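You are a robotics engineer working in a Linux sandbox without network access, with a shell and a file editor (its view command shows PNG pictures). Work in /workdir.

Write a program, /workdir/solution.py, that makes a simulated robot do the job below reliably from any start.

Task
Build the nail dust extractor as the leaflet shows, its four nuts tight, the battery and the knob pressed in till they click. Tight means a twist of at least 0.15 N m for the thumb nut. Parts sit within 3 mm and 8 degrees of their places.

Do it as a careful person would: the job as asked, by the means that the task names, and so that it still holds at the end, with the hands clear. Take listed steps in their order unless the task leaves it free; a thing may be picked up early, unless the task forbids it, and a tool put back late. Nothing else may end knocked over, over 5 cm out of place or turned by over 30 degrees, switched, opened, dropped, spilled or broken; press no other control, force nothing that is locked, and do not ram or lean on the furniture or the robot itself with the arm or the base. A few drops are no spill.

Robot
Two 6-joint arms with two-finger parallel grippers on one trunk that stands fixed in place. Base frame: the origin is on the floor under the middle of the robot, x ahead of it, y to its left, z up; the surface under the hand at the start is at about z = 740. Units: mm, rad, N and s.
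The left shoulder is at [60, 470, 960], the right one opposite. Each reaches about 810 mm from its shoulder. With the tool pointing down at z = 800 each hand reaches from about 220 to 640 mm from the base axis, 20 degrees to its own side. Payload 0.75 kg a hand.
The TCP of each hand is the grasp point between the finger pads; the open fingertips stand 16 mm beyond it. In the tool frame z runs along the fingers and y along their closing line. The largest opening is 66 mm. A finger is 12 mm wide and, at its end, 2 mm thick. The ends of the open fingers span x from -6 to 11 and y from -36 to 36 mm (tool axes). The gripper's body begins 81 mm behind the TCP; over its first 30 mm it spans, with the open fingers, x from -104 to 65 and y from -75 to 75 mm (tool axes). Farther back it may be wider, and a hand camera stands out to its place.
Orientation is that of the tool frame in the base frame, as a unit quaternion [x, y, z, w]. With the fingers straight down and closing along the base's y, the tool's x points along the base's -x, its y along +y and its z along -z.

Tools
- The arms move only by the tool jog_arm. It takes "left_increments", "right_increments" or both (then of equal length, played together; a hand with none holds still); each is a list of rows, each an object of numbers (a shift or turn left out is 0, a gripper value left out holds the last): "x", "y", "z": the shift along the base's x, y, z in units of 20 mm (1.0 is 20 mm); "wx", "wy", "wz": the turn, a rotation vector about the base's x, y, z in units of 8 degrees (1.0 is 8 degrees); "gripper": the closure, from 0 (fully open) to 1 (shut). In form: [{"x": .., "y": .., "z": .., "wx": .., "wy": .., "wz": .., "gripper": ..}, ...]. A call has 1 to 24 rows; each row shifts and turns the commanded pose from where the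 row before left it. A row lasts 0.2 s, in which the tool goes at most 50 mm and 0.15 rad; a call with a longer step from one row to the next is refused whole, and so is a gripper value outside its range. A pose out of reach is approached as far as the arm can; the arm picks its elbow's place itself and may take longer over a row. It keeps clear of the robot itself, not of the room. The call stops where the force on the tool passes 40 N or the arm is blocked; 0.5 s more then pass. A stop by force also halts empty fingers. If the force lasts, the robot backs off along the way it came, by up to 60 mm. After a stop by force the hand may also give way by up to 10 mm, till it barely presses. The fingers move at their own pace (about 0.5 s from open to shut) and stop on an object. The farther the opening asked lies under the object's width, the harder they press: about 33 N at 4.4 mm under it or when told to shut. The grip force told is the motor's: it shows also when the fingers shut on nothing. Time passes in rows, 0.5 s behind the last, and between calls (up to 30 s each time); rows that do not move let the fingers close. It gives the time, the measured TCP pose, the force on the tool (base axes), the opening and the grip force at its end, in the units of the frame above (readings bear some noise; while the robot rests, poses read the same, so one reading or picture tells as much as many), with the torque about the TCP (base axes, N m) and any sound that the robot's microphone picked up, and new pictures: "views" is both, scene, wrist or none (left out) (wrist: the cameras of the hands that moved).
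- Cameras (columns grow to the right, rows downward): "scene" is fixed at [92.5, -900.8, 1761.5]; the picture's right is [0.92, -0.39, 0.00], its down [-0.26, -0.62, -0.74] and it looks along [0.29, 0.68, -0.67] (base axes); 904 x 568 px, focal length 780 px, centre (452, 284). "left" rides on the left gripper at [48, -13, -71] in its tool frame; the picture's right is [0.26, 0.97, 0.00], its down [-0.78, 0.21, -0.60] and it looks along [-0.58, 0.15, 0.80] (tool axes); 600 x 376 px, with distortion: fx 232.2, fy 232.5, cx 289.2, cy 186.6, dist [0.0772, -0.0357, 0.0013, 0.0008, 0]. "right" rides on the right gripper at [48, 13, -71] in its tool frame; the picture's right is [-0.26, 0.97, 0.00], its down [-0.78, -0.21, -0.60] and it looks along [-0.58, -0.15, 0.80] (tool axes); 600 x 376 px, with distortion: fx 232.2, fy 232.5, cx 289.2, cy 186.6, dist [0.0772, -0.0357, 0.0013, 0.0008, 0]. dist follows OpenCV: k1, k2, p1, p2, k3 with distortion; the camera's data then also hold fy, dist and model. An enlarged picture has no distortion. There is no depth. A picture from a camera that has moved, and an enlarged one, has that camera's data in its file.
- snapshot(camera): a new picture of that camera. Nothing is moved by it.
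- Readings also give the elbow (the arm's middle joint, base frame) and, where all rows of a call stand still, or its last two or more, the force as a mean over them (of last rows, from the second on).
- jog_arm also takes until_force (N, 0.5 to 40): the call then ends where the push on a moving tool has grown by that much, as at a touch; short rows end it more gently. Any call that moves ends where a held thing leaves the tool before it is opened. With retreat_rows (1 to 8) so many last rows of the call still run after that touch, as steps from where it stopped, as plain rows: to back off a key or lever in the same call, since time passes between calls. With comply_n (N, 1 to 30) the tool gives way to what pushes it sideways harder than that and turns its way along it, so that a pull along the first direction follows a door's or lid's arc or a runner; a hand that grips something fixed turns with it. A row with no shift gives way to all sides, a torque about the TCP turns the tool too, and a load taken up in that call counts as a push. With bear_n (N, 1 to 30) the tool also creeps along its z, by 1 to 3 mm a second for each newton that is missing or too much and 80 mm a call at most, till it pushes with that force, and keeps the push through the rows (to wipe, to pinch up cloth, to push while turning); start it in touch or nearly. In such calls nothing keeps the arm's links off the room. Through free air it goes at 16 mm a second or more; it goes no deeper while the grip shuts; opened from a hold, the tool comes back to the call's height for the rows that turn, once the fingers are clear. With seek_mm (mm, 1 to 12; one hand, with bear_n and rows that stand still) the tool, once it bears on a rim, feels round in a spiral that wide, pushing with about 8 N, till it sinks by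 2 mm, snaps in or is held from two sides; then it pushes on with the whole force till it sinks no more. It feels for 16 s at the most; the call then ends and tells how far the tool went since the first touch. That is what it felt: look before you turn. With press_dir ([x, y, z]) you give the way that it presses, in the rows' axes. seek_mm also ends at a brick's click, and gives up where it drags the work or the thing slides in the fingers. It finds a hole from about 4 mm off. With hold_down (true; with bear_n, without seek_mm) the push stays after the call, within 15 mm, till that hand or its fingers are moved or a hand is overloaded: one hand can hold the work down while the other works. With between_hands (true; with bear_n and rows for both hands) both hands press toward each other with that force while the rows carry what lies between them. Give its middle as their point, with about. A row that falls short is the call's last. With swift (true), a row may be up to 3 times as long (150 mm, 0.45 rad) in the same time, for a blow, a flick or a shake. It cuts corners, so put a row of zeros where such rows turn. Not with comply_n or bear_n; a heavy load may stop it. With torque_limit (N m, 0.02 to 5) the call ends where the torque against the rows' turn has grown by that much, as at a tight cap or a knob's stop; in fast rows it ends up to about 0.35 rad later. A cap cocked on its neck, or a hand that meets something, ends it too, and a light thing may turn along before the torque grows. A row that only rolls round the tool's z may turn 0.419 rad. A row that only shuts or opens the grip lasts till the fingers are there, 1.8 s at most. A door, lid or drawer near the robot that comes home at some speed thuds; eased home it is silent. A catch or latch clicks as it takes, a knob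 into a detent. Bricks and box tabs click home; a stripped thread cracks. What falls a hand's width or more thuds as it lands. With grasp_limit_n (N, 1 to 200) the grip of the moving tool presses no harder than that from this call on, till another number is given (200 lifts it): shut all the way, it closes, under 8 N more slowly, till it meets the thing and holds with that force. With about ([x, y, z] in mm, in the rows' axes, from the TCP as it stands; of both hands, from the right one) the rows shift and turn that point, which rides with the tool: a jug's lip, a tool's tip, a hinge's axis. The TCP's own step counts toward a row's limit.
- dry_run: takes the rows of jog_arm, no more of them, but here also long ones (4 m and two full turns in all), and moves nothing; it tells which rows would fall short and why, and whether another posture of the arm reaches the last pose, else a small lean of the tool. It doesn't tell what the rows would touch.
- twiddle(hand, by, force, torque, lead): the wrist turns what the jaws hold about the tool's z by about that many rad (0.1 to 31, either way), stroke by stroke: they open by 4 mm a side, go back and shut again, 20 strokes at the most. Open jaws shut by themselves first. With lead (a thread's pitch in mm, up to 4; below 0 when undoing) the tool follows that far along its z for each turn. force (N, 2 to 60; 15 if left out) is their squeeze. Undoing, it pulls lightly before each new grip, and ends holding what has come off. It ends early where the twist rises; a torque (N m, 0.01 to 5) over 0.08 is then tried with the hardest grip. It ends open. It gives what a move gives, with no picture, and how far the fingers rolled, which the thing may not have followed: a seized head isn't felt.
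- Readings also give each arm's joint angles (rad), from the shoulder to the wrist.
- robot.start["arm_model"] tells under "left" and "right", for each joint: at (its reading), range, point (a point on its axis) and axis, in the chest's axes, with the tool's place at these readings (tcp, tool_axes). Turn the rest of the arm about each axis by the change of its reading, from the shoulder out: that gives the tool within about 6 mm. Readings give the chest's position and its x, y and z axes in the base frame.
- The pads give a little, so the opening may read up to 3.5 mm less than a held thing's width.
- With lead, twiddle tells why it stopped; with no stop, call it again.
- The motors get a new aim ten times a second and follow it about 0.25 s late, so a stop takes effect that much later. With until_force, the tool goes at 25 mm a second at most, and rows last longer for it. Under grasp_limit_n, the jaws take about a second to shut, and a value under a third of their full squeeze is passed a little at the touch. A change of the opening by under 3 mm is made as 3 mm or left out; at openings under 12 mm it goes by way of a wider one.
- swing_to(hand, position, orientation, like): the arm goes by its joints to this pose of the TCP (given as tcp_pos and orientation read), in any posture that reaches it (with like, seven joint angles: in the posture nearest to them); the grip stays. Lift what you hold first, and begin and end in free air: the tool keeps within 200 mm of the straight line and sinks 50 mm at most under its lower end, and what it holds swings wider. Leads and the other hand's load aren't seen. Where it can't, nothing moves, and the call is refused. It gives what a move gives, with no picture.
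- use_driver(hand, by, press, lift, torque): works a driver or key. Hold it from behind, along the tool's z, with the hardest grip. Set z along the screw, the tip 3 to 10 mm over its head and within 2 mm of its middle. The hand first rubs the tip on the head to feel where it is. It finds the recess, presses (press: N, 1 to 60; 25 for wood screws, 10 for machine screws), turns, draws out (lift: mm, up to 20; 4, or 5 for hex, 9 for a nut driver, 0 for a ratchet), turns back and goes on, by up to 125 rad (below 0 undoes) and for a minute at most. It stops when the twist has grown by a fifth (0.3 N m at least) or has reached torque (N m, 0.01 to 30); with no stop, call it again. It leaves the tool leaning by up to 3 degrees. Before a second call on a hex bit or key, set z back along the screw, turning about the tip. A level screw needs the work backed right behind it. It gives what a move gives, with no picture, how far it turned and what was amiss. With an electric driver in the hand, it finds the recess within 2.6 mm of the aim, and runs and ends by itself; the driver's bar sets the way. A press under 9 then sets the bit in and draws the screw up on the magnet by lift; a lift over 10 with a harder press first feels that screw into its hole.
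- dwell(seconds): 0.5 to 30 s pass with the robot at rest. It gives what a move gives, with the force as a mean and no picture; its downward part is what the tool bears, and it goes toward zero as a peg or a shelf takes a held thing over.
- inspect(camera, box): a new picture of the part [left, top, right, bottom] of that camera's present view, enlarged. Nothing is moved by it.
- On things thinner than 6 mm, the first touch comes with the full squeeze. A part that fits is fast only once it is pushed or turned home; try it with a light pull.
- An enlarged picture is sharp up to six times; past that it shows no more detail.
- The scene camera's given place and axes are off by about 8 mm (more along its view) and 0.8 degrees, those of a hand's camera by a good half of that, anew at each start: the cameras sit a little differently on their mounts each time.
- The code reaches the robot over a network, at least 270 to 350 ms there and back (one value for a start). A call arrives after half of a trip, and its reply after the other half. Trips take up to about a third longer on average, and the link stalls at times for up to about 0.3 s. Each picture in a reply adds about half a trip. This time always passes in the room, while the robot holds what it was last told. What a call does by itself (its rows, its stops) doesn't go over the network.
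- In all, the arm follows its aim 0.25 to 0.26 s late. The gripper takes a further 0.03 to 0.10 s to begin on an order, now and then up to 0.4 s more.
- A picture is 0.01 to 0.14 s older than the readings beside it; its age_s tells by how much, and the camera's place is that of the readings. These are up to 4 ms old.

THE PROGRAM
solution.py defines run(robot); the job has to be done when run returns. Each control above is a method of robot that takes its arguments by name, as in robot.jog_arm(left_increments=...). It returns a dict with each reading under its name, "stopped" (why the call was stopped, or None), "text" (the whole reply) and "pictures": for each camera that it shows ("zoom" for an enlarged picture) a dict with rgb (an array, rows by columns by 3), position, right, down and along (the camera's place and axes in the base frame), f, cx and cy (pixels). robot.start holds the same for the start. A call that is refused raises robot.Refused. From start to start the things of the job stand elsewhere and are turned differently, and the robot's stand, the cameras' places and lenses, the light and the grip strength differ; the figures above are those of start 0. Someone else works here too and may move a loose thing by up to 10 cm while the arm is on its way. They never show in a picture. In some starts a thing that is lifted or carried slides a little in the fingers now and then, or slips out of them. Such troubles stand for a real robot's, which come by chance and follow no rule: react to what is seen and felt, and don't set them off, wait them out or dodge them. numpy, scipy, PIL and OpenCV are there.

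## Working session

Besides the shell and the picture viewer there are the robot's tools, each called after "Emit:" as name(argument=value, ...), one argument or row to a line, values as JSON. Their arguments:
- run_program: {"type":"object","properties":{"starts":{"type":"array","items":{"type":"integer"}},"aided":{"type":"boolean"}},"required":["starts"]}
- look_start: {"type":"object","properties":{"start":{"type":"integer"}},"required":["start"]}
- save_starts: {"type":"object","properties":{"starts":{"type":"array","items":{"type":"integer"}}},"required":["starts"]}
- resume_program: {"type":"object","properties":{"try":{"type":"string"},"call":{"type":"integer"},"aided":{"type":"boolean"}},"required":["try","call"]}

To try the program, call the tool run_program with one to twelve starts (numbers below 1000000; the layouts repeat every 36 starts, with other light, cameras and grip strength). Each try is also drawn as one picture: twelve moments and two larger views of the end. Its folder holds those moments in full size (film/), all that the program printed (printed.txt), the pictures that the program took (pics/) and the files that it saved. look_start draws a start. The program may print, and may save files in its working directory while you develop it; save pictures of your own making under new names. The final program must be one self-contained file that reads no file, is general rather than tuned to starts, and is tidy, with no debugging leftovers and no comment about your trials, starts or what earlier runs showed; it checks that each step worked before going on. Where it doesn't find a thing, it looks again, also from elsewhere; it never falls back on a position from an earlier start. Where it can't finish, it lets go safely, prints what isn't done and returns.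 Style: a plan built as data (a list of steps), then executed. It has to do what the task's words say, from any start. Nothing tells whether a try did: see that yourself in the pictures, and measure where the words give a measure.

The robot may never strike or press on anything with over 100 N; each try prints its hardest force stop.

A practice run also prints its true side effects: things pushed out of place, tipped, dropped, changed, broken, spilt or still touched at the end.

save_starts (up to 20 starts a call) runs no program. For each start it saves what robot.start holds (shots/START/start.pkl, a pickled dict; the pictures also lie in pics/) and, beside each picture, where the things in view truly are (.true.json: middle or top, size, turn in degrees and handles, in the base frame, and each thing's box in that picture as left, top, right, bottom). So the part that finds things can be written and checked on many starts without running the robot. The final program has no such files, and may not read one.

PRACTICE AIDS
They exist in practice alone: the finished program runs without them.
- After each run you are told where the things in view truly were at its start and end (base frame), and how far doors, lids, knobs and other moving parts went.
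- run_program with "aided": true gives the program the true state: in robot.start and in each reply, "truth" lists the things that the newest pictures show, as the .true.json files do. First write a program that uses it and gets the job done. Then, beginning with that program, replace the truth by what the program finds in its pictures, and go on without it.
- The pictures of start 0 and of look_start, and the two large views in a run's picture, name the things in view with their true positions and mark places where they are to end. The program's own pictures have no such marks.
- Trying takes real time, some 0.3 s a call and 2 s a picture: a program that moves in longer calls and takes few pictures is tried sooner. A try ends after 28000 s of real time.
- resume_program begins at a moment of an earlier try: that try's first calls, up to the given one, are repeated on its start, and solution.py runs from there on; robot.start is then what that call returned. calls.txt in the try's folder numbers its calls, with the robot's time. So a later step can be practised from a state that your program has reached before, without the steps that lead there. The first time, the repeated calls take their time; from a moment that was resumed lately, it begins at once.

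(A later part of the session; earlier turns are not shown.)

Emit:
run_program(
  starts=[4,13,9],
  aided=true,
)

```text
start 4: the program ran to its end; ended at 623 s after 354 calls; force stops 0; side effects: none; picture: runs/008_start4/film.png
truly, at the start (base frame, mm): extractor housing middle [460.0, 50.0, 784.0], turned -90.0 degrees; fan damper middle [278.0, 324.0, 745.0], turned 105.0 degrees; frame spacer middle [379.0, 558.0, 745.0], turned -104.0 degrees; fan damper middle [387.0, 473.0, 753.0], turned 12.0 degrees; frame spacer middle [401.0, 234.0, 753.0], turned 34.0 degrees; fan damper middle [339.0, 212.0, 753.0], turned -75.0 degrees; frame spacer middle [288.0, 50.0, 745.0], turned 113.0 degrees; fan damper middle [428.0, 534.0, 745.0], turned 95.0 degrees; frame spacer middle [281.0, 169.0, 745.0], turned 21.0 degrees; extractor fan middle [550.0, 469.0, 760.0], turned -176.0 degrees; filter frame middle [528.0, 250.0, 759.0], turned 15.0 degrees; filter cassette middle [546.0, -289.0, 758.0], turned -90.0 degrees; filter cassette middle [566.0, -388.0, 757.0], turned 52.0 degrees; extractor grille middle [502.0, -173.0, 763.0], turned -90.0 degrees; wrist rest middle [344.0, -291.0, 763.0], turned -90.0 degrees; thumb nut middle [322.0, -175.0, 755.0], turned 113.0 degrees
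truly, at the end (base frame, mm): extractor housing middle [460.0, 50.0, 784.0], turned -90.0 degrees; fan damper middle [278.0, 324.0, 745.0], turned 105.0 degrees; frame spacer middle [379.0, 558.0, 745.0], turned -104.0 degrees; fan damper middle [387.0, 473.0, 753.0], turned 12.0 degrees; frame spacer middle [401.0, 234.0, 753.0], turned 34.0 degrees; fan damper middle [339.0, 212.0, 753.0], turned -75.0 degrees; frame spacer middle [288.0, 50.0, 745.0], turned 113.0 degrees; fan damper middle [428.0, 534.0, 745.0], turned 95.0 degrees; frame spacer middle [281.0, 169.0, 745.0], turned 21.0 degrees; extractor fan middle [550.0, 469.0, 760.0], turned -176.0 degrees; filter frame middle [528.0, 250.0, 759.0], turned 15.0 degrees; filter cassette middle [546.0, -289.0, 758.0], turned -90.0 degrees; filter cassette middle [566.0, -388.0, 757.0], turned 52.0 degrees; extractor grille middle [502.0, -173.0, 763.0], turned -90.0 degrees; wrist rest middle [344.0, -291.0, 763.0], turned -90.0 degrees; thumb nut middle [322.0, -175.0, 755.0], turned 113.0 degrees
.6 -12.6  34.5   0.3  -0.2   0.   -6.5  -0.7  -1. ]
 [ 22.3   6.2   0.1 -91.3  14.  -38.    1.3   1.6  -6.2   4.1  -3.4  -3.1]] [432.7  71.9 738.4  -0.2]
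sd [[1.  1.6 1.7 0.7 1.1 5.3 0.4 0.3 0.4 1.  3.1 4. ]
 [0.7 2.1 2.8 0.8 1.6 5.3 0.4 0.4 0.4 1.1 3.1 4.1]]
t 60.5 112.8 11.305125429
settle [-0.1 -1.4  6.7 -0.4 -0.5  0.4] False [ 1.2  0.3 -0.3 -0.1 -0.1 -0.2] 10.3 
settle [ 1.6 -0.7  2.7 -0.4 -0.4  0.1] True [ 0.2  0.2 -0.9  0.1  0.1 -0.3] 4.4 
settle [ 0.5 -1.4 -0.9 -0.1 -0.1  0.1] True [-0.1  0.3  0.9  0.  -0.1 -0.1] 6.0 
settle [ 1.1 -0.6 -1.   0.1  0.1 -0.1] False [-1.5  1.2 -2.4  0.3  0.3  0. ] 10.2 [[ -2.1 -49.6 -13.6  -0.5  -4.8  -0.7]
 [  1.1  -6.7   2.1   2.6  -1.8   3.3]]
  down [-0.6  0.5 -0.9  0.1  0.1 -0.1] [ 5.5 -4.   1.8]
  down [-1.   0.5 -1.1  0.2  0.2 -0.1] [ 3.1 -0.7  1.6]
  down [-0.5  0.7 -0.2  0.2  0.1 -0. ] [ 5.8 -4.9  1.3]
  down [ 0.5 -0.4 -0.9  0.   0.1  0. ] [-8.4  8.1 -1.8]
  down [-0.4  0.2 -2.7  0.3  0.3 -0. ] [ 2.1 -2.4  0.8]
  down [ 0.  -0.1 -2.   0.1  0.1 -0. ] [-4.1  2.9 -0.7]
settle [-1.5  2.4 -3.5  0.2  0.4 -0.3] False [ 0.9 -0.3 -0.1 -0.1 -0.2 -0.2] 10.2 
settle [ 0.3 -0.2 -0.7 -0.1  0.  -0.2] True [ 0.3 -0.2 -0.7 -0.1  0.  -0.2] 1.4 
settle [-0.3  0.7 -3.8  0.3  0.8 -0. ] True [ 0.1  0.3 -0.3 -0.   0.1 -0. ] 4.6 
settle [-0.6  0.4 -1.5  0.3  0.7 -0.2] False [-0.4  0.2  0.3  0.1  0.2 -0. ] 10.6 [[ -2.  -30.3 -11.9  -0.7 -10.1  -6.4]
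 [  3.    3.1   3.7   2.3  -2.8   4.4]]
  down [-0.8  0.2 -1.1  0.1  0.2 -0.1] [-0.7  0.7  1.9]
  down [ 0.7  0.4 -0.8 -0.   0.1  0.1] [-1.3  1.4 -0.4]
  down [ 0.1  0.4 -2.   0.2  0.1  0.2] [-3.2  0.8 -0.9]
  down [-0.1  1.  -1.7  0.   0.1 -0.3] [-2.5  2.5  1.1]
  down [-1.7  1.2 -0.8  0.1  0.2  0.2] [ 4.3 -2.5  1.2]
  down [ 0.3  0.3 -1.4 -0.   0.2 -0.1] [ 0.  -0.7  2.6]
settle [ 1.6 -1.5  9.7 -0.4 -0.7  0. ] False [-0.8  1.  -3.7  0.2  0.3 -0.1] 10.4 
settle [-1.4 -0.5 -2.6 -0.2 -0.1 -0.2] True [ 0.1  0.4  0.4  0.1  0.1 -0. ] 8.8 
settle [ 0.5 -0.4  2.2 -0.  -0.2 -0. ] False [-1.2  0.5 -1.8  0.3  0.2 -0.4] 10.4 
settle [-0.3  0.7  0.1  0.4  0.  -0.1] True [ 0.3 -0.   1.  -0.2 -0.1  0. ] 3.0 [[ -4.1 -52.8  -9.7   0.9 -10.   -5.5]
 [  1.8  -1.9  -0.7   3.9  -0.8   4.2]]
  down [-0.5  1.1 -1.7  0.2  0.1  0. ] [ 6.7 -5.1  1.9]
  down [0.1 0.5 0.3 0.1 0.  0. ] [ 2.5 -1.2  0.4]
  down [ 0.3 -0.3  1.9 -0.1 -0.3 -0. ] [-7.7  6.8 -2.4]
  down [ 0.  -0.4 -0.3 -0.1 -0.1 -0.1] [-8.   6.  -1.1]
  down [0.3 0.4 0.5 0.1 0.  0.2] [-4.6  4.4 -1.2]
  down [ 0.8 -0.2  1.2  0.1 -0.1 -0.3] [ 0.2  1.5 -0.8]

start 13: the program ran to its end; ended at 652 s after 367 calls; force stops 0; side effects: none; picture: runs/008_start13/film.png
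truly, at the start (base frame, mm): extractor housing middle [460.0, 200.0, 784.0], turned -90.0 degrees; fan damper middle [343.0, 660.0, 745.0], turned -19.0 degrees; frame spacer middle [400.0, 644.0, 745.0], turned -99.0 degrees; fan damper middle [308.0, 294.0, 745.0], turned 78.0 degrees; frame spacer middle [385.0, 386.0, 753.0], turned 143.0 degrees; fan damper middle [289.0, 679.0, 745.0], turned -30.0 degrees; frame spacer middle [312.0, 543.0, 753.0], turned -71.0 degrees; fan damper middle [266.0, 348.0, 745.0], turned -136.0 degrees; frame spacer middle [291.0, 146.0, 745.0], turned 172.0 degrees; extractor fan middle [530.0, 566.0, 760.0], turned 54.0 degrees; filter frame middle [487.0, 402.0, 759.0], turned -89.0 degrees; filter cassette middle [486.0, -246.0, 755.0], turned 90.0 degrees; filter cassette middle [619.0, -225.0, 755.0], turned 76.0 degrees; extractor grille middle [549.0, -25.0, 763.0], turned 171.0 degrees; wrist rest middle [308.0, -137.0, 763.0], turned 90.0 degrees; thumb nut middle [264.0, 101.0, 747.0], turned 149.0 degrees
truly, at the end (base frame, mm): extractor housing middle [460.0, 200.0, 784.0], turned -90.0 degrees; fan damper middle [343.0, 660.0, 745.0], turned -19.0 degrees; frame spacer middle [400.0, 644.0, 745.0], turned -99.0 degrees; fan damper middle [308.0, 294.0, 745.0], turned 78.0 degrees; frame spacer middle [385.0, 386.0, 753.0], turned 143.0 degrees; fan damper middle [289.0, 679.0, 745.0], turned -30.0 degrees; frame spacer middle [312.0, 543.0, 753.0], turned -71.0 degrees; fan damper middle [266.0, 348.0, 745.0], turned -136.0 degrees; frame spacer middle [291.0, 146.0, 745.0], turned 172.0 degrees; extractor fan middle [530.0, 566.0, 760.0], turned 54.0 degrees; filter frame middle [487.0, 402.0, 759.0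], turned -89.0 degrees; filter cassette middle [486.0, -246.0, 755.0], turned 90.0 degrees; filter cassette middle [619.0, -225.0, 755.0], turned 76.0 degrees; extractor grille middle [549.0, -25.0, 763.0], turned 171.0 degrees; wrist rest middle [308.0, -137.0, 763.0], turned 90.0 degrees; thumb nut middle [264.0, 101.0, 747.0], turned 149.0 degrees
18.2   1.9   2.    7.5  -2.7   3.    2.3]
 [ -0.9  -1.8  -3.1  11.4  -8.8 -82.2   0.8   0.1  -1.   10.5  -0.9  -1.8]] [435.5 226.6 739.8   0.3]
sd [[1.4 1.6 1.7 0.7 1.2 5.2 0.4 0.3 0.3 1.  3.1 4. ]
 [0.6 2.2 2.7 0.8 1.2 5.3 0.4 0.5 0.6 1.  3.1 4.1]]
t 65.9 114.1 10.686445527
settle [ 1.1 -0.5  5.9 -0.2 -0.5  0.2] False [ 2.4 -0.1  3.2 -0.3 -0.4  0.1] 10.3 
settle [ 2.4 -0.6  2.9 -0.1 -0.3  0.1] False [-0.4 -0.6 -0.9  0.1 -0.1 -0.1] 10.5 
settle [-1.1  0.8 -4.6  0.3  0.3  0.2] False [ 1.3 -0.5  1.6  0.  -0.3 -0. ] 10.3 
settle [-0.1  0.1 -0.7  0.3 -0.  -0.1] True [-0.1  0.1 -0.7  0.3 -0.  -0.1] 1.4 [[ -8.4 -52.5 -18.4   4.5  -0.7  -4.8]
 [ -3.   -3.9   5.9   7.5   2.5  -0.2]]
  down [ 1.9 -1.9  0.1 -0.1 -0.3 -0.1] [ 4.4 -4.1  0.8]
  down [ 0.2 -0.7 -0.8  0.2  0.  -0. ] [ 6.2 -5.   2.2]
  down [ 0.1 -0.7 -0.1 -0.  -0.1 -0. ] [ 0.4 -0.5  0.6]
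  down [ 0.4 -0.8  0.4 -0.2 -0.4 -0. ] [-2.8  2.2 -0.1]
  down [ 0.6 -1.2  0.3 -0.1 -0.2  0. ] [ 0.4 -1.1 -0.4]
  down [ 1.6 -1.9  0.9 -0.2 -0.2 -0. ] [ 7.2 -6.3  1. ]
settle [ 0.6  0.3 -0.5  0.1 -0.2 -0.2] True [-0.  -0.3 -0.5 -0.1  0.  -0.4] 7.5 
settle [-0.1  0.1 -0.7 -0.   0.3  0. ] True [-0.1  0.1 -0.7 -0.   0.3  0. ] 1.5 
settle [ 0.5  0.5 -5.9  0.4  1.   0. ] True [ 0.1 -0.4  0.1 -0.1 -0.1  0.2] 4.4 
settle [-1.7  0.8 -4.4  0.3  0.6  0.1] True [ 0.1 -0.1 -0.1 -0.1 -0.1 -0.2] 4.4 [[-10.9 -31.2 -16.    3.8  -0.9 -10.9]
 [ -5.    3.9  -0.3   6.8   2.4  -6.9]]
  down [-0.3 -0.  -0.7 -0.1 -0.1 -0.2] [ 0.5 -0.1  0.9]
  down [-0.5  0.4 -0.9  0.1  0.1 -0.1] [ 1.7 -1.1  1.6]
  down [-0.8 -0.1 -0.  -0.   0.1 -0.1] [-1.1  0.2  0.9]
  down [-0.4  0.4 -0.2  0.1  0.  -0. ] [ 3.  -1.   0.5]
  down [-0.6 -0.1 -1.  -0.   0.1  0. ] [-1.3 -0.8  1.5]
  down [-1.1  0.7 -0.9  0.1  0.1  0.1] [ 2.7 -1.2  0.7]
settle [-0.3 -1.6 11.  -0.7 -0.8 -0.1] True [-0.   0.2 -0.2  0.2 -0.1 -0.2] 8.9 
settle [-1.7 -2.3  6.5 -0.3 -0.4 -0.1] True [ 0.1 -0.1  0.9 -0.  -0.2  0.1] 9.1 
settle [ 0.5 -0.2 -3.5  0.  -0.2 -0.1] False [-1.   0.8 -0.1  0.3  0.3 -0.3] 10.7 
settle [ 1.1  1.5  2.5  0.2 -0.3 -0.4] False [ 0.7 -1.2  4.3 -0.2 -0.2  0.1] 10.5 [[ -8.6 -62.   -5.6   2.4  -2.3  -5.9]
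 [ -1.5  -6.3  12.2   6.1   0.7   0.9]]
  down [ 1.9 -3.3  5.2 -0.6 -0.5 -0.2] [ 4.8 -3.5  0.8]
  down [ 1.5 -2.5  2.6 -0.3 -0.3 -0. ] [ 2.4 -2.8 -0.5]
  down [ 1.6 -2.3  3.1 -0.4 -0.5 -0. ] [ 0.5 -0.8  0.7]
  down [ 1.3 -1.5  3.  -0.5 -0.4 -0.1] [-3.6  5.3 -0.5]
  down [ 2.2  0.3 -0.  -0.3 -0.4  0.3] [-1.4  0.9  0.1]
  down [ 3.1 -2.8  4.2 -0.7 -0.7 -0.2] [-6.7  6.1 -1.3]

start 9: the program ran to its end; ended at 687 s after 386 calls; force stops 0; side effects: none; picture: runs/008_start9/film.png
truly, at the start (base frame, mm): extractor housing middle [442.0, 97.0, 784.0], turned -89.0 degrees; fan damper middle [279.0, 342.0, 745.0], turned -143.0 degrees; frame spacer middle [286.0, 464.0, 745.0], turned 68.0 degrees; fan damper middle [392.0, 593.0, 745.0], turned 150.0 degrees; frame spacer middle [414.0, 459.0, 753.0], turned 83.0 degrees; fan damper middle [281.0, 172.0, 745.0], turned 161.0 degrees; frame spacer middle [588.0, 179.0, 745.0], turned 147.0 degrees; fan damper middle [584.0, 441.0, 753.0], turned -80.0 degrees; frame spacer middle [273.0, 285.0, 745.0], turned 61.0 degrees; extractor fan middle [492.0, 545.0, 759.0], turned -180.0 degrees; filter frame middle [480.0, 307.0, 759.0], turned -121.0 degrees; filter cassette middle [679.0, -399.0, 750.0], turned 94.0 degrees; filter cassette middle [541.0, -287.0, 758.0], turned -113.0 degrees; extractor grille middle [502.0, -123.0, 763.0], turned -90.0 degrees; wrist rest middle [338.0, -286.0, 763.0], turned -103.0 degrees; thumb nut middle [288.0, 40.0, 747.0], turned 138.0 degrees
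truly, at the end (base frame, mm): extractor housing middle [442.0, 97.0, 784.0], turned -89.0 degrees; fan damper middle [279.0, 342.0, 745.0], turned -143.0 degrees; frame spacer middle [286.0, 464.0, 745.0], turned 68.0 degrees; fan damper middle [392.0, 593.0, 745.0], turned 150.0 degrees; frame spacer middle [414.0, 459.0, 753.0], turned 83.0 degrees; fan damper middle [281.0, 172.0, 745.0], turned 161.0 degrees; fan damper middle [584.0, 441.0, 753.0], turned -80.0 degrees; frame spacer middle [273.0, 285.0, 745.0], turned 61.0 degrees; extractor fan middle [492.0, 545.0, 759.0], turned -180.0 degrees; filter frame middle [480.0, 307.0, 759.0], turned -121.0 degrees; filter cassette middle [679.0, -399.0, 750.0], turned 94.0 degrees; filter cassette middle [541.0, -287.0, 758.0], turned -113.0 degrees; extractor grille middle [502.0, -123.0, 763.0], turned -90.0 degrees; wrist rest middle [338.0, -286.0, 763.0], turned -103.0 degrees; thumb nut middle [288.0, 40.0, 747.0], turned 138.0 degrees; thumb nut middle [266.0, -285.0, 747.0], turned 60.0 degrees
1.1 3.1 4. ]
 [0.7 1.9 2.4 0.7 1.2 5.3 0.4 0.4 0.5 1.  3.1 4. ]]
t 69.5 117.6 10.683121697
settle [ 4.9 -3.4 -8.2 -1.3 -2.   0.2] False [ 6.3 -4.8 -6.3 -1.6 -2.  -0. ] 10.6 
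settle [  3.4  -4.  -10.9  -1.3  -1.4   0. ] False [ 6.8 -5.1 -6.2 -1.6 -2.1  0.1] 11.1 
settle [ 7.8 -5.6 -4.9 -1.7 -2.1 -0. ] False [ 6.1 -4.7 -5.3 -1.7 -2.2  0. ] 10.5 
settle [ 6.7 -5.4 -7.4 -1.6 -1.9 -0. ] False [ 6.3 -5.  -5.  -1.6 -1.9  0. ] 10.6 [[ -7.8 -30.2  24.   -2.  -28.  -15.4]
 [ -2.2  22.   33.    5.6 -25.  -11.4]]
  down [ 6.  -5.4 -7.6 -1.7 -2.   0.1] [-5.2  4.7  0.3]
  down [ 5.5 -5.  -8.  -1.5 -1.8 -0.2] [ 2.3 -2.3  0.7]
  down [ 6.8 -6.1 -5.9 -1.6 -2.  -0.2] [-3.9  3.3 -1.7]
  down [ 6.7 -5.3 -8.  -1.6 -1.8  0.1] [ 1.3 -0.3  0.4]
  down [ 7.3 -5.6 -7.5 -1.5 -1.8 -0.1] [-5.8  5.4 -1.2]
  down [ 8.  -5.9 -8.5 -1.5 -1.9  0.1] [-7.9  5.8 -1.5]
settle [ 11.   -4.6 -16.7  -0.9  -1.9  -0.4] False [ 12.3  -5.  -16.   -1.1  -2.2   0.1] 10.6 
settle [ 13.7  -5.8 -15.6  -1.1  -2.1   0.2] False [ 12.4  -6.1 -15.7  -0.9  -2.   -0.3] 10.6 
settle [ 11.5  -5.5 -12.9  -1.1  -2.4  -0.3] False [ 13.3  -5.8 -13.1  -1.   -2.6   0.2] 10.6 
settle [ 12.4  -4.7 -10.6  -1.2  -2.8   0.1] False [ 12.8  -5.8 -12.6  -1.1  -2.6  -0.1] 10.5 [[-16.8 -30.2  24.    6.8 -28.  -28.5]
 [ -9.1  22.   33.   11.8 -25.  -18.9]]
  down [ 13.3  -5.8 -14.6  -1.   -2.4  -0.1] [ 0.9 -0.6 -3.6]
  down [ 11.3  -4.8 -18.1  -0.7  -1.9   0. ] [ 2.8 -2.8  0.7]
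  down [ 10.9  -4.8 -18.4  -0.6  -1.6  -0.2] [ 2.3 -1.7  0.3]
  down [ 11.7  -5.1 -18.3  -0.6  -1.7   0. ] [-1.4  0.1  1.1]
  down [ 11.1  -4.9 -19.   -0.6  -1.6  -0.2] [ 2.8 -1.3  3.1]
  down [ 11.9  -5.4 -18.2  -0.7  -2.    0.1] [ 1.7 -2.2 -2.5]
settle [ 2.4 -5.4 -3.3 -1.6 -2.  -0. ] False [  4.2  -2.8 -11.4  -1.   -1.4  -0. ] 10.9 
settle [ 4.7 -4.5 -7.6 -1.5 -1.7  0.1] False [  3.1  -1.2 -12.8  -0.9  -1.2  -0.1] 10.4 
settle [  1.8  -4.3 -18.1  -0.9  -0.8  -0.1] False [  2.2  -1.7 -17.8  -0.7  -1.   -0.1] 10.5 
settle [  1.1  -3.9 -17.5  -0.7  -0.8   0.1] False [  3.9  -4.1 -14.4  -1.3  -1.3  -0. ] 10.6 [[ -9.8 -56.8  24.    4.7 -28.  -19.7]
 [ -4.7   1.4  33.    8.3 -25.  -12.7]]
  down [  3.4  -3.  -16.2  -1.   -1.1  -0. ] [-13.1  11.6  -4.1]
  down [  4.2  -3.  -11.8  -0.9  -1.4   0.1] [ 12.6 -11.1   2.6]
  down [  4.   -4.4 -13.7  -1.1  -1.3  -0.3] [-1.7  0.6 -0.9]
  down [  3.6  -4.  -16.9  -1.1  -1.2   0.1] [-7.1  6.1 -1.2]
  down [  2.9  -3.4 -20.3  -0.9  -1.   -0.1] [-15.   12.6  -2. ]
  down [  3.1  -3.5 -17.9  -0.9  -1.1  -0.1] [-1.   0.7 -0.2]
```

```bash
cd /workdir; cat runs/008_start4/printed.txt
```

```text
left 233 0.68 1466 [1.5 2.1 0.1 0.1 0.1 0. ] [3.7 5.5 3.1 0.6 0.7 0.4]
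left 233 0.68 1435 [ 1.1 -1.4 -0.3 -0.4 -0.3 -0. ] [2.2 2.9 1.2 0.4 0.4 0.3]
left 233 0.74 1558 [ 0.4 -0.3  0.7 -0.2 -0.   0.1] [2.4 1.9 1.7 0.4 0.3 0.4]
left 233 0.66 1302 [ 0.5 -0.4 -0.2 -0.  -0.1 -0.1] [1.6 1.6 1.2 0.3 0.3 0.3]
left 233 0.7 914 [-0.3 -0.7 -0.4  0.1 -0.2  0.3] [1.7 1.8 1.2 0.3 0.3 0.3]
left 233 0.67 959 [-0.2  0.  -0.1  0.1  0.1 -0. ] [1.6 1.6 1.  0.3 0.3 0.3]
left 233 0.62 1181 [ 1.  -0.5 -0.4 -0.  -0.2  0. ] [1.6 1.4 1.2 0.3 0.3 0.3]
left 233 0.74 1073 [ 0.4  0.1 -0.4  0.1 -0.1 -0.1] [1.5 1.4 1.2 0.3 0.3 0.3]
left 233 0.76 1189 [ 0.4  0.3 -0.8 -0.  -0.  -0. ] [1.5 1.5 1.3 0.3 0.3 0.3]
right 174 0.2 1698 [31.5 10.8  8.1  2.1  0.1 -0.2] [30.7 23.1 30.   3.   3.8  3.9]
right 174 0.4 1561 [-11.8  13.8  -6.7   5.8   6.3  -1.4] [28.5 27.4 26.5  3.8  3.4  3.6]
right 174 0.65 1525 [-15.4  17.9  -6.4   4.5   4.2  -2.7] [29.8 27.3 25.7  3.7  3.5  3.6]
right 174 0.65 1314 [-2.5  2.7  1.9  0.1  0.1  0.7] [3.3 2.4 3.2 0.6 0.5 0.7]
right 174 0.62 1530 [-2.4 -3.5 -0.7  0.   0.4 -0.1] [2.2 2.1 1.9 0.3 0.3 0.4]
right 174 0.6 1194 [ 2.   0.  -0.4  0.5 -0.1  0.1] [3.5 3.9 1.8 0.5 0.4 0.3]
right 174 0.68 1360 [ 1.1  0.8  0.3  0.4 -0.1  0. ] [1.6 1.6 1.1 0.3 0.3 0.3]
right 174 0.65 1444 [ 0.6  1.5  0.3  0.4 -0.2 -0.1] [1.4 1.6 1.3 0.3 0.3 0.3]
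right 174 0.7 1420 [ 0.7  1.1  0.3  0.2 -0.2  0. ] [1.4 1.7 1.4 0.3 0.3 0.3]
misfit [ 1.2  1.3  0.8  2.6  0.9  3.   2.3  1.4  0.9  3.8  2.9  7.1 11.4  6.9  4.   2.8  3.7]
state [[  5.   -1.1   3.7  10.6 -12.6  34.5   0.3  -0.2   0.   -6.5  -0.7  -1. ]
 [ 22.3   6.2   0.1 -91.3  14.  -38.    1.3   1.6  -6.2   4.1  -3.4  -3.1]] [432.7  71.9 738.4  -0.2]
sd [[1.  1.6 1.7 0.7 1.1 5.3 0.4 0.3 0.4 1.  3.1 4. ]
 [0.7 2.1 2.8 0.8 1.6 5.3 0.4 0.4 0.4 1.1 3.1 4.1]]
t 60.5 112.8 11.305125429
settle [-0.1 -1.4  6.7 -0.4 -0.5  0.4] False [ 1.2  0.3 -0.3 -0.1 -0.1 -0.2] 10.3 
settle [ 1.6 -0.7  2.7 -0.4 -0.4  0.1] True [ 0.2  0.2 -0.9  0.1  0.1 -0.3] 4.4 
settle [ 0.5 -1.4 -0.9 -0.1 -0.1  0.1] True [-0.1  0.3  0.9  0.  -0.1 -0.1] 6.0 
settle [ 1.1 -0.6 -1.   0.1  0.1 -0.1] False [-1.5  1.2 -2.4  0.3  0.3  0. ] 10.2 [[ -2.1 -49.6 -13.6  -0.5  -4.8  -0.7]
 [  1.1  -6.7   2.1   2.6  -1.8   3.3]]
  down [-0.6  0.5 -0.9  0.1  0.1 -0.1] [ 5.5 -4.   1.8]
  down [-1.   0.5 -1.1  0.2  0.2 -0.1] [ 3.1 -0.7  1.6]
  down [-0.5  0.7 -0.2  0.2  0.1 -0. ] [ 5.8 -4.9  1.3]
  down [ 0.5 -0.4 -0.9  0.   0.1  0. ] [-8.4  8.1 -1.8]
  down [-0.4  0.2 -2.7  0.3  0.3 -0. ] [ 2.1 -2.4  0.8]
  down [ 0.  -0.1 -2.   0.1  0.1 -0. ] [-4.1  2.9 -0.7]
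settle [-1.5  2.4 -3.5  0.2  0.4 -0.3] False [ 0.9 -0.3 -0.1 -0.1 -0.2 -0.2] 10.2 
settle [ 0.3 -0.2 -0.7 -0.1  0.  -0.2] True [ 0.3 -0.2 -0.7 -0.1  0.  -0.2] 1.4 
settle [-0.3  0.7 -3.8  0.3  0.8 -0. ] True [ 0.1  0.3 -0.3 -0.   0.1 -0. ] 4.6 
settle [-0.6  0.4 -1.5  0.3  0.7 -0.2] False [-0.4  0.2  0.3  0.1  0.2 -0. ] 10.6 [[ -2.  -30.3 -11.9  -0.7 -10.1  -6.4]
 [  3.    3.1   3.7   2.3  -2.8   4.4]]
  down [-0.8  0.2 -1.1  0.1  0.2 -0.1] [-0.7  0.7  1.9]
  down [ 0.7  0.4 -0.8 -0.   0.1  0.1] [-1.3  1.4 -0.4]
  down [ 0.1  0.4 -2.   0.2  0.1  0.2] [-3.2  0.8 -0.9]
  down [-0.1  1.  -1.7  0.   0.1 -0.3] [-2.5  2.5  1.1]
  down [-1.7  1.2 -0.8  0.1  0.2  0.2] [ 4.3 -2.5  1.2]
  down [ 0.3  0.3 -1.4 -0.   0.2 -0.1] [ 0.  -0.7  2.6]
settle [ 1.6 -1.5  9.7 -0.4 -0.7  0. ] False [-0.8  1.  -3.7  0.2  0.3 -0.1] 10.4 
settle [-1.4 -0.5 -2.6 -0.2 -0.1 -0.2] True [ 0.1  0.4  0.4  0.1  0.1 -0. ] 8.8 
settle [ 0.5 -0.4  2.2 -0.  -0.2 -0. ] False [-1.2  0.5 -1.8  0.3  0.2 -0.4] 10.4 
settle [-0.3  0.7  0.1  0.4  0.  -0.1] True [ 0.3 -0.   1.  -0.2 -0.1  0. ] 3.0 [[ -4.1 -52.8  -9.7   0.9 -10.   -5.5]
 [  1.8  -1.9  -0.7   3.9  -0.8   4.2]]
  down [-0.5  1.1 -1.7  0.2  0.1  0. ] [ 6.7 -5.1  1.9]
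  down [0.1 0.5 0.3 0.1 0.  0. ] [ 2.5 -1.2  0.4]
  down [ 0.3 -0.3  1.9 -0.1 -0.3 -0. ] [-7.7  6.8 -2.4]
  down [ 0.  -0.4 -0.3 -0.1 -0.1 -0.1] [-8.   6.  -1.1]
  down [0.3 0.4 0.5 0.1 0.  0.2] [-4.6  4.4 -1.2]
  down [ 0.8 -0.2  1.2  0.1 -0.1 -0.3] [ 0.2  1.5 -0.8]
```

```bash
cd /workdir; ls; wc -l src/*.py dev/*.py; ls runs
```

```text
dev
out
pics
runs
shots
solution.py
src
start0
  111 src/a_geometry.py
  201 src/b_arm.py
  238 src/c_vision.py
   29 src/d_parts.py
   70 src/e_calibration.py
   49 dev/base0.py
    4 dev/build.py
   20 dev/c1.py
   26 dev/c2.py
   38 dev/c3.py
   15 dev/c4.py
   11 dev/f3.py
   15 dev/fr.py
    9 dev/fr2.py
   25 dev/lay.py
   12 dev/mont.py
   22 dev/plot.py
   18 dev/rect.py
   26 dev/tri.py
    8 dev/v1.py
  105 dev/vis0.py
   94 dev/x_close.py
 1146 total
003_start0
004_start0
005_start0
005_start1
006_start0
007_start14
007_start2
007_start4
008_start13
008_start4
008_start9
```

```bash
cd /workdir; cat src/a_geometry.py src/b_arm.py
```

```text
import cv2
import numpy as np
from scipy.spatial.transform import Rotation

TABLE = 740.0
UP = np.array([0.0, 0.0, 1.0])


# ---------------------------------------------------------------- geometry

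def spin(vector):
    """Rotation matrix of a rotation vector."""
    return cv2.Rodrigues(np.array(vector, float))[0]


def unspin(matrix):
    """Rotation vector of a rotation matrix."""
    axis = np.array([matrix[2, 1] - matrix[1, 2], matrix[0, 2] - matrix[2, 0], matrix[1, 0] - matrix[0, 1]]) / 2
    sine, cosine = np.linalg.norm(axis), (np.trace(matrix) - 1) / 2
    if cosine < -0.99:
        return Rotation.from_matrix(matrix).as_rotvec()
    return axis * (np.arctan2(sine, cosine) / sine if sine > 1e-9 else 1.0)


def pose(place=(0, 0, 0), axes=None):
    result = np.eye(4)
    result[:3, 3] = place
    if axes is not None:
        result[:3, :3] = axes
    return result


def flat(place, yaw=0.0):
    return pose(place, spin([0, 0, yaw]))


def inverse(a):
    return pose(-a[:3, :3].T @ a[:3, 3], a[:3, :3].T)


def carry(a, points):
    return np.asarray(points) @ a[:3, :3].T + a[:3, 3]


def shifted(a, shift):
    return pose(shift) @ a


def raised(a, height):
    return shifted(a, height * UP)


def nudged(a, twist, pivot):
    """The pose a, turned by twist[3:] about the pivot and shifted by twist[:3]."""
    turn = spin(twist[3:])
    return pose(pivot - turn @ pivot + twist[:3], turn) @ a


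def twist_between(a, b, pivot):
    """The twist about the pivot that takes pose a to pose b."""
    change = b @ inverse(a)
    return np.r_[carry(change, pivot) - pivot, unspin(change[:3, :3])]


def blend(a, b, t):
    turn = unspin(b[:3, :3] @ a[:3, :3].T)
    return pose(a[:3, 3] + t * (b[:3, 3] - a[:3, 3]), spin(t * turn) @ a[:3, :3])


def line_of(a, b, step, turn_step=0.1):
    """Poses along the straight way from a to b, without a."""
    twist = twist_between(a, b, a[:3, 3])
    count = int(max(np.linalg.norm(twist[:3]) / step, np.linalg.norm(twist[3:]) / turn_step)) + 1
    return [blend(a, b, (i + 1) / count) for i in range(count)]


def hand_pose(place, yaw=0.0, lean=0.0):
    """Fingers down, closing across the heading yaw, their tips swung towards that heading by lean."""
    return pose(place, spin([0, 0, yaw]) @ spin([0, -lean, 0]) @ np.diag([-1.0, 1.0, -1.0]))


def yaw_of(a):
    return np.arctan2(a[1, 0], a[0, 0])


def tilt_of(a):
    return np.arccos(np.clip(a[2, 2], -1, 1))


def wrapped(angle):
    return (angle + np.pi) % (2 * np.pi) - np.pi


def unit(vector):
    return np.asarray(vector, float) / (np.linalg.norm(vector) + 1e-12)


def heading(vector):
    return np.arctan2(vector[1], vector[0])


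def spread(shift, turn):
    """Covariance of a twist with these deviations (mm, degrees), one for all axes or one for each."""
    return np.diag(np.r_[np.broadcast_to(shift, 3), np.radians(np.broadcast_to(turn, 3))] ** 2)


def moved_spread(covariance, offset):
    """A twist's covariance, told about a pivot that lies at this offset from its own."""
    lever = np.eye(6)
    lever[:3, 3:] = np.cross(np.eye(3), offset).T
    return lever @ covariance @ lever.T


# ---------------------------------------------------------------- arms

class Chain:
    """Kinematics of one arm."""
    JOINTS = [0, 1, 3, 4, 5, 6]

    def __init__(self, model, chest):
        self.home = np.array(model["at"])[self.JOINTS]
        self.limits = np.array(model["range"])[self.JOINTS]
        self.points = carry(chest, np.array(model["point"])[self.JOINTS])
        self.axes = np.array([chest[:3, :3] @ unit(model["axis"][j]) for j in self.JOINTS])
        self.tool = chest @ pose(model["tcp"], Rotation.from_matrix(np.transpose(model["tool_axes"])).as_matrix())
        self.shoulder = self.points[1]
        self.wrist = carry(inverse(self.tool), self.points[4])

    def forward(self, q, jacobian=False):
        turn, shift = np.eye(3), np.zeros(3)
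        axes, points = np.empty((6, 3)), np.empty((6, 3))
        for j in range(6):
            axes[j], points[j] = turn @ self.axes[j], turn @ self.points[j] + shift
            turn = turn @ spin(self.axes[j] * (q[j] - self.home[j]))
            shift = points[j] - turn @ self.points[j]
        tool = pose(shift, turn) @ self.tool
        if jacobian:
            return tool, np.vstack([np.cross(axes, tool[:3, 3] - points).T, axes.T])
        return tool

    def stretch(self, tool):
        return np.linalg.norm(carry(tool, self.wrist) - self.shoulder)

    def seed(self, tool):
        """A rough elbow-up posture for a pose."""
        q = np.array([0.0, 0.4, 1.3, 0.0, 1.3, 0.0])
        towards = carry(tool, self.wrist) - self.shoulder
        q[0] = wrapped(heading(towards) - heading(self.forward(q)[:3, 3] - self.shoulder)) * self.axes[0, 2]
        rough, jacobian = self.forward(q, True)
        q[5] = unspin(tool[:3, :3] @ rough[:3, :3].T) @ jacobian[3:, 5]
        return q

    def solve(self, tool, q=None):
        """Joint angles for a pose, sought from q on; None where there are none."""
        q = self.seed(tool) if q is None else np.array(q)
        scale = np.array([1, 1, 1, 200, 200, 200.0])
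        for _ in range(40):
            now, jacobian = self.forward(q, True)
            error = scale * twist_between(now, tool, now[:3, 3])
            if np.abs(error).max() < 0.02:
                return q
            jacobian = jacobian * scale[:, None]
            step = np.linalg.solve(jacobian.T @ jacobian + 4 * np.eye(6), jacobian.T @ error)
            q = q + step * min(1.0, 0.4 / np.abs(step).max())
        return None


class Arm:
    """One arm with its hand. All poses that it takes and gives are true ones, as far as it is calibrated."""
    REACH = 598.0
    SAG = np.array([0, -26, -10, 0, 0, 0]) / 1000
    FRICTION = np.array([2, 23, 9, 3, 3, 4]) / 1000

    def __init__(self, robot, side):
        start = robot.start
        self.robot, self.side, self.reply = robot, side, start
        self.chain = Chain(start["arm_model"][side], pose(start["chest position"], np.transpose(start["chest axes"])))
        self.offsets = np.zeros(6)
        self.mount = np.eye(4)
        self.doubt = spread(9, 4)
        self.lead = np.array([self.SAG - self.FRICTION, self.SAG + self.FRICTION])
        self.travel = np.zeros(6)
        self.command = self.read_pose()
        self.closure = 0.0
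        self.nominal_mount = inverse(self.read_pose()) @ camera_pose(start["pictures"][side])

    def reading(self, name):
        return self.reply[self.side + "_" + name]

    def read_pose(self):
        return pose(self.reading("tcp_pos"), Rotation.from_quat(self.reading("orientation")).as_matrix())

    def angles(self, tool=None):
        """The motors' angles; the read pose of the tool resolves them more finely than their own readings."""
        q = np.array(self.reading("joint angles"))[Chain.JOINTS]
        now, jacobian = self.chain.forward(q, True)
        weight = np.array([10, 10, 10, 1000, 1000, 1000.0]) if tool is None else np.array([10, 10, 10, 1e4, 1e4, 1e4])
        error = weight * twist_between(now, self.read_pose() if tool is None else tool, now[:3, 3])
        jacobian = jacobian * weight[:, None]
        return q + np.linalg.solve(jacobian.T @ jacobian + 1e6 * np.eye(6), jacobian.T @ error)

    @property
    def tool(self):
        return self.chain.forward(self.angles() + self.offsets)

    @property
    def gap(self):
        return self.reading("finger_gap")

    def posture(self, tool, near=None):
        """Motor angles that bring the tool to a pose; None if it is out of reach."""
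        if self.chain.stretch(tool) > self.REACH + 4:
            return None
        q = self.chain.solve(tool, None if near is None else near + self.offsets)
        if q is None:
            return None
        q = q - self.offsets
        if near is None:
            q[5] = wrapped(q[5])
        inside = (q > self.chain.limits[:, 0] + 0.06).all() and (q < self.chain.limits[:, 1] - 0.06).all()
        return q if inside and q[2] > 0.36 and q[4] > 0.25 else None

    def send(self, commands, closures=None, **options):
        """Plays these commanded poses as rows; tells why they were stopped, if they were."""
        rows = []
        for i, goal in enumerate(commands):
            for target in line_of(self.command, goal, 48, 0.14):
                twist = twist_between(self.command, target, self.command[:3, 3])
                values = np.r_[twist[:3] / 20, twist[3:] / np.radians(8)]
                rows.append(dict(zip(("x", "y", "z", "wx", "wy", "wz"), values.tolist())))
                self.command = target
            if closures is not None and closures[i] is not None:
                rows[-1]["gripper"] = self.closure = float(closures[i])
        for first in range(0, len(rows), 24):
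            self.reply = self.robot.jog_arm(**{self.side + "_increments": rows[first:first + 24]}, **options)
            if self.reply["stopped"]:
                self.command = self.read_pose()
                return self.reply["stopped"]
        return None

    def commands_for(self, postures):
        """Commanded poses that lead each joint by what its friction and sag take."""
        commands, last = [], self.angles()
        for q in postures:
            self.travel = np.clip(self.travel + (q - last) / 0.0007, -1, 1)
            share = (self.travel + 1) / 2
            commands.append(self.chain.forward(q + self.lead[0] * (1 - share) + self.lead[1] * share))
            last = q
        return commands

    def play(self, postures, hold=1):
        """Runs through postures and then eases off, so that the joints don't creep on."""
        commands = self.commands_for(postures)
        middle = self.lead.mean(0)
        eased = self.chain.forward(postures[-1] + middle + 0.3 * self.travel * (self.lead[1] - middle))
        return self.send(commands + commands[-1:] * hold + [eased])

    def postures_along(self, poses):
        postures = [self.angles()]
        for tool in poses:
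            postures.append(self.posture(tool, postures[-1]))
            if postures[-1] is None:
                raise Trouble("the way is out of the %s arm's reach" % self.side)
        return postures[1:]

    def slide(self, goal, step=20.0):
        """A straight move."""
        return self.play(self.postures_along(line_of(self.tool, goal, step)))

    def settle(self, goal, across=0.4, along=1.5, tries=6):
        """Corrects the pose in free air until it is within these errors; learns each joint's lead from them."""
        q = self.postures_along([goal])[0]
        for _ in range(tries):
            tool = self.tool
            error = twist_between(tool, goal, tool[:3, 3])
            if np.hypot(*error[:2]) < across and abs(error[2]) < along and np.linalg.norm(error[3:]) < across / 50:
                return True
            miss = np.clip(q - self.angles(), -0.015, 0.015)
            self.lead[0] += 0.8 * miss * (self.travel < -0.9)
            self.lead[1] += 0.8 * miss * (self.travel > 0.9)
            self.lead = np.clip(self.lead, self.SAG - self.FRICTION - 0.025, self.SAG + self.FRICTION + 0.025)
            self.lead[1] = np.maximum(self.lead[1], self.lead[0] + self.FRICTION)
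            self.travel[:] = 0
            self.play([q])
        return False

    def anchor(self):
        """Makes the commanded pose known exactly. Free air only."""
        goal = self.read_pose()
        self.reply = self.robot.swing_to(hand=self.side, position=goal[:3, 3].tolist(),
                                         orientation=Rotation.from_matrix(goal[:3, :3]).as_quat().tolist(),
                                         like=list(self.reading("joint angles")))
        self.command = goal

    def open_to(self, gap, **options):
        return self.send([self.command], [np.clip(1 - gap / 66, 0, 1)], **options)

    def view_of(self, picture):
        q = self.angles(camera_pose(picture) @ inverse(self.nominal_mount))
        return View(picture, self.chain.forward(q + self.offsets) @ self.nominal_mount @ self.mount, self, q)

    def refresh(self):
        self.reply = self.robot.dwell(seconds=0.5)

    def look(self, box=None):
        if box is None:
            return self.view_of(self.robot.snapshot(camera=self.side)["pictures"][self.side])
        return self.view_of(self.robot.inspect(camera=self.side, box=[int(b) for b in box])["pictures"]["zoom"])


class Trouble(Exception):
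    """A step that didn't work."""
```

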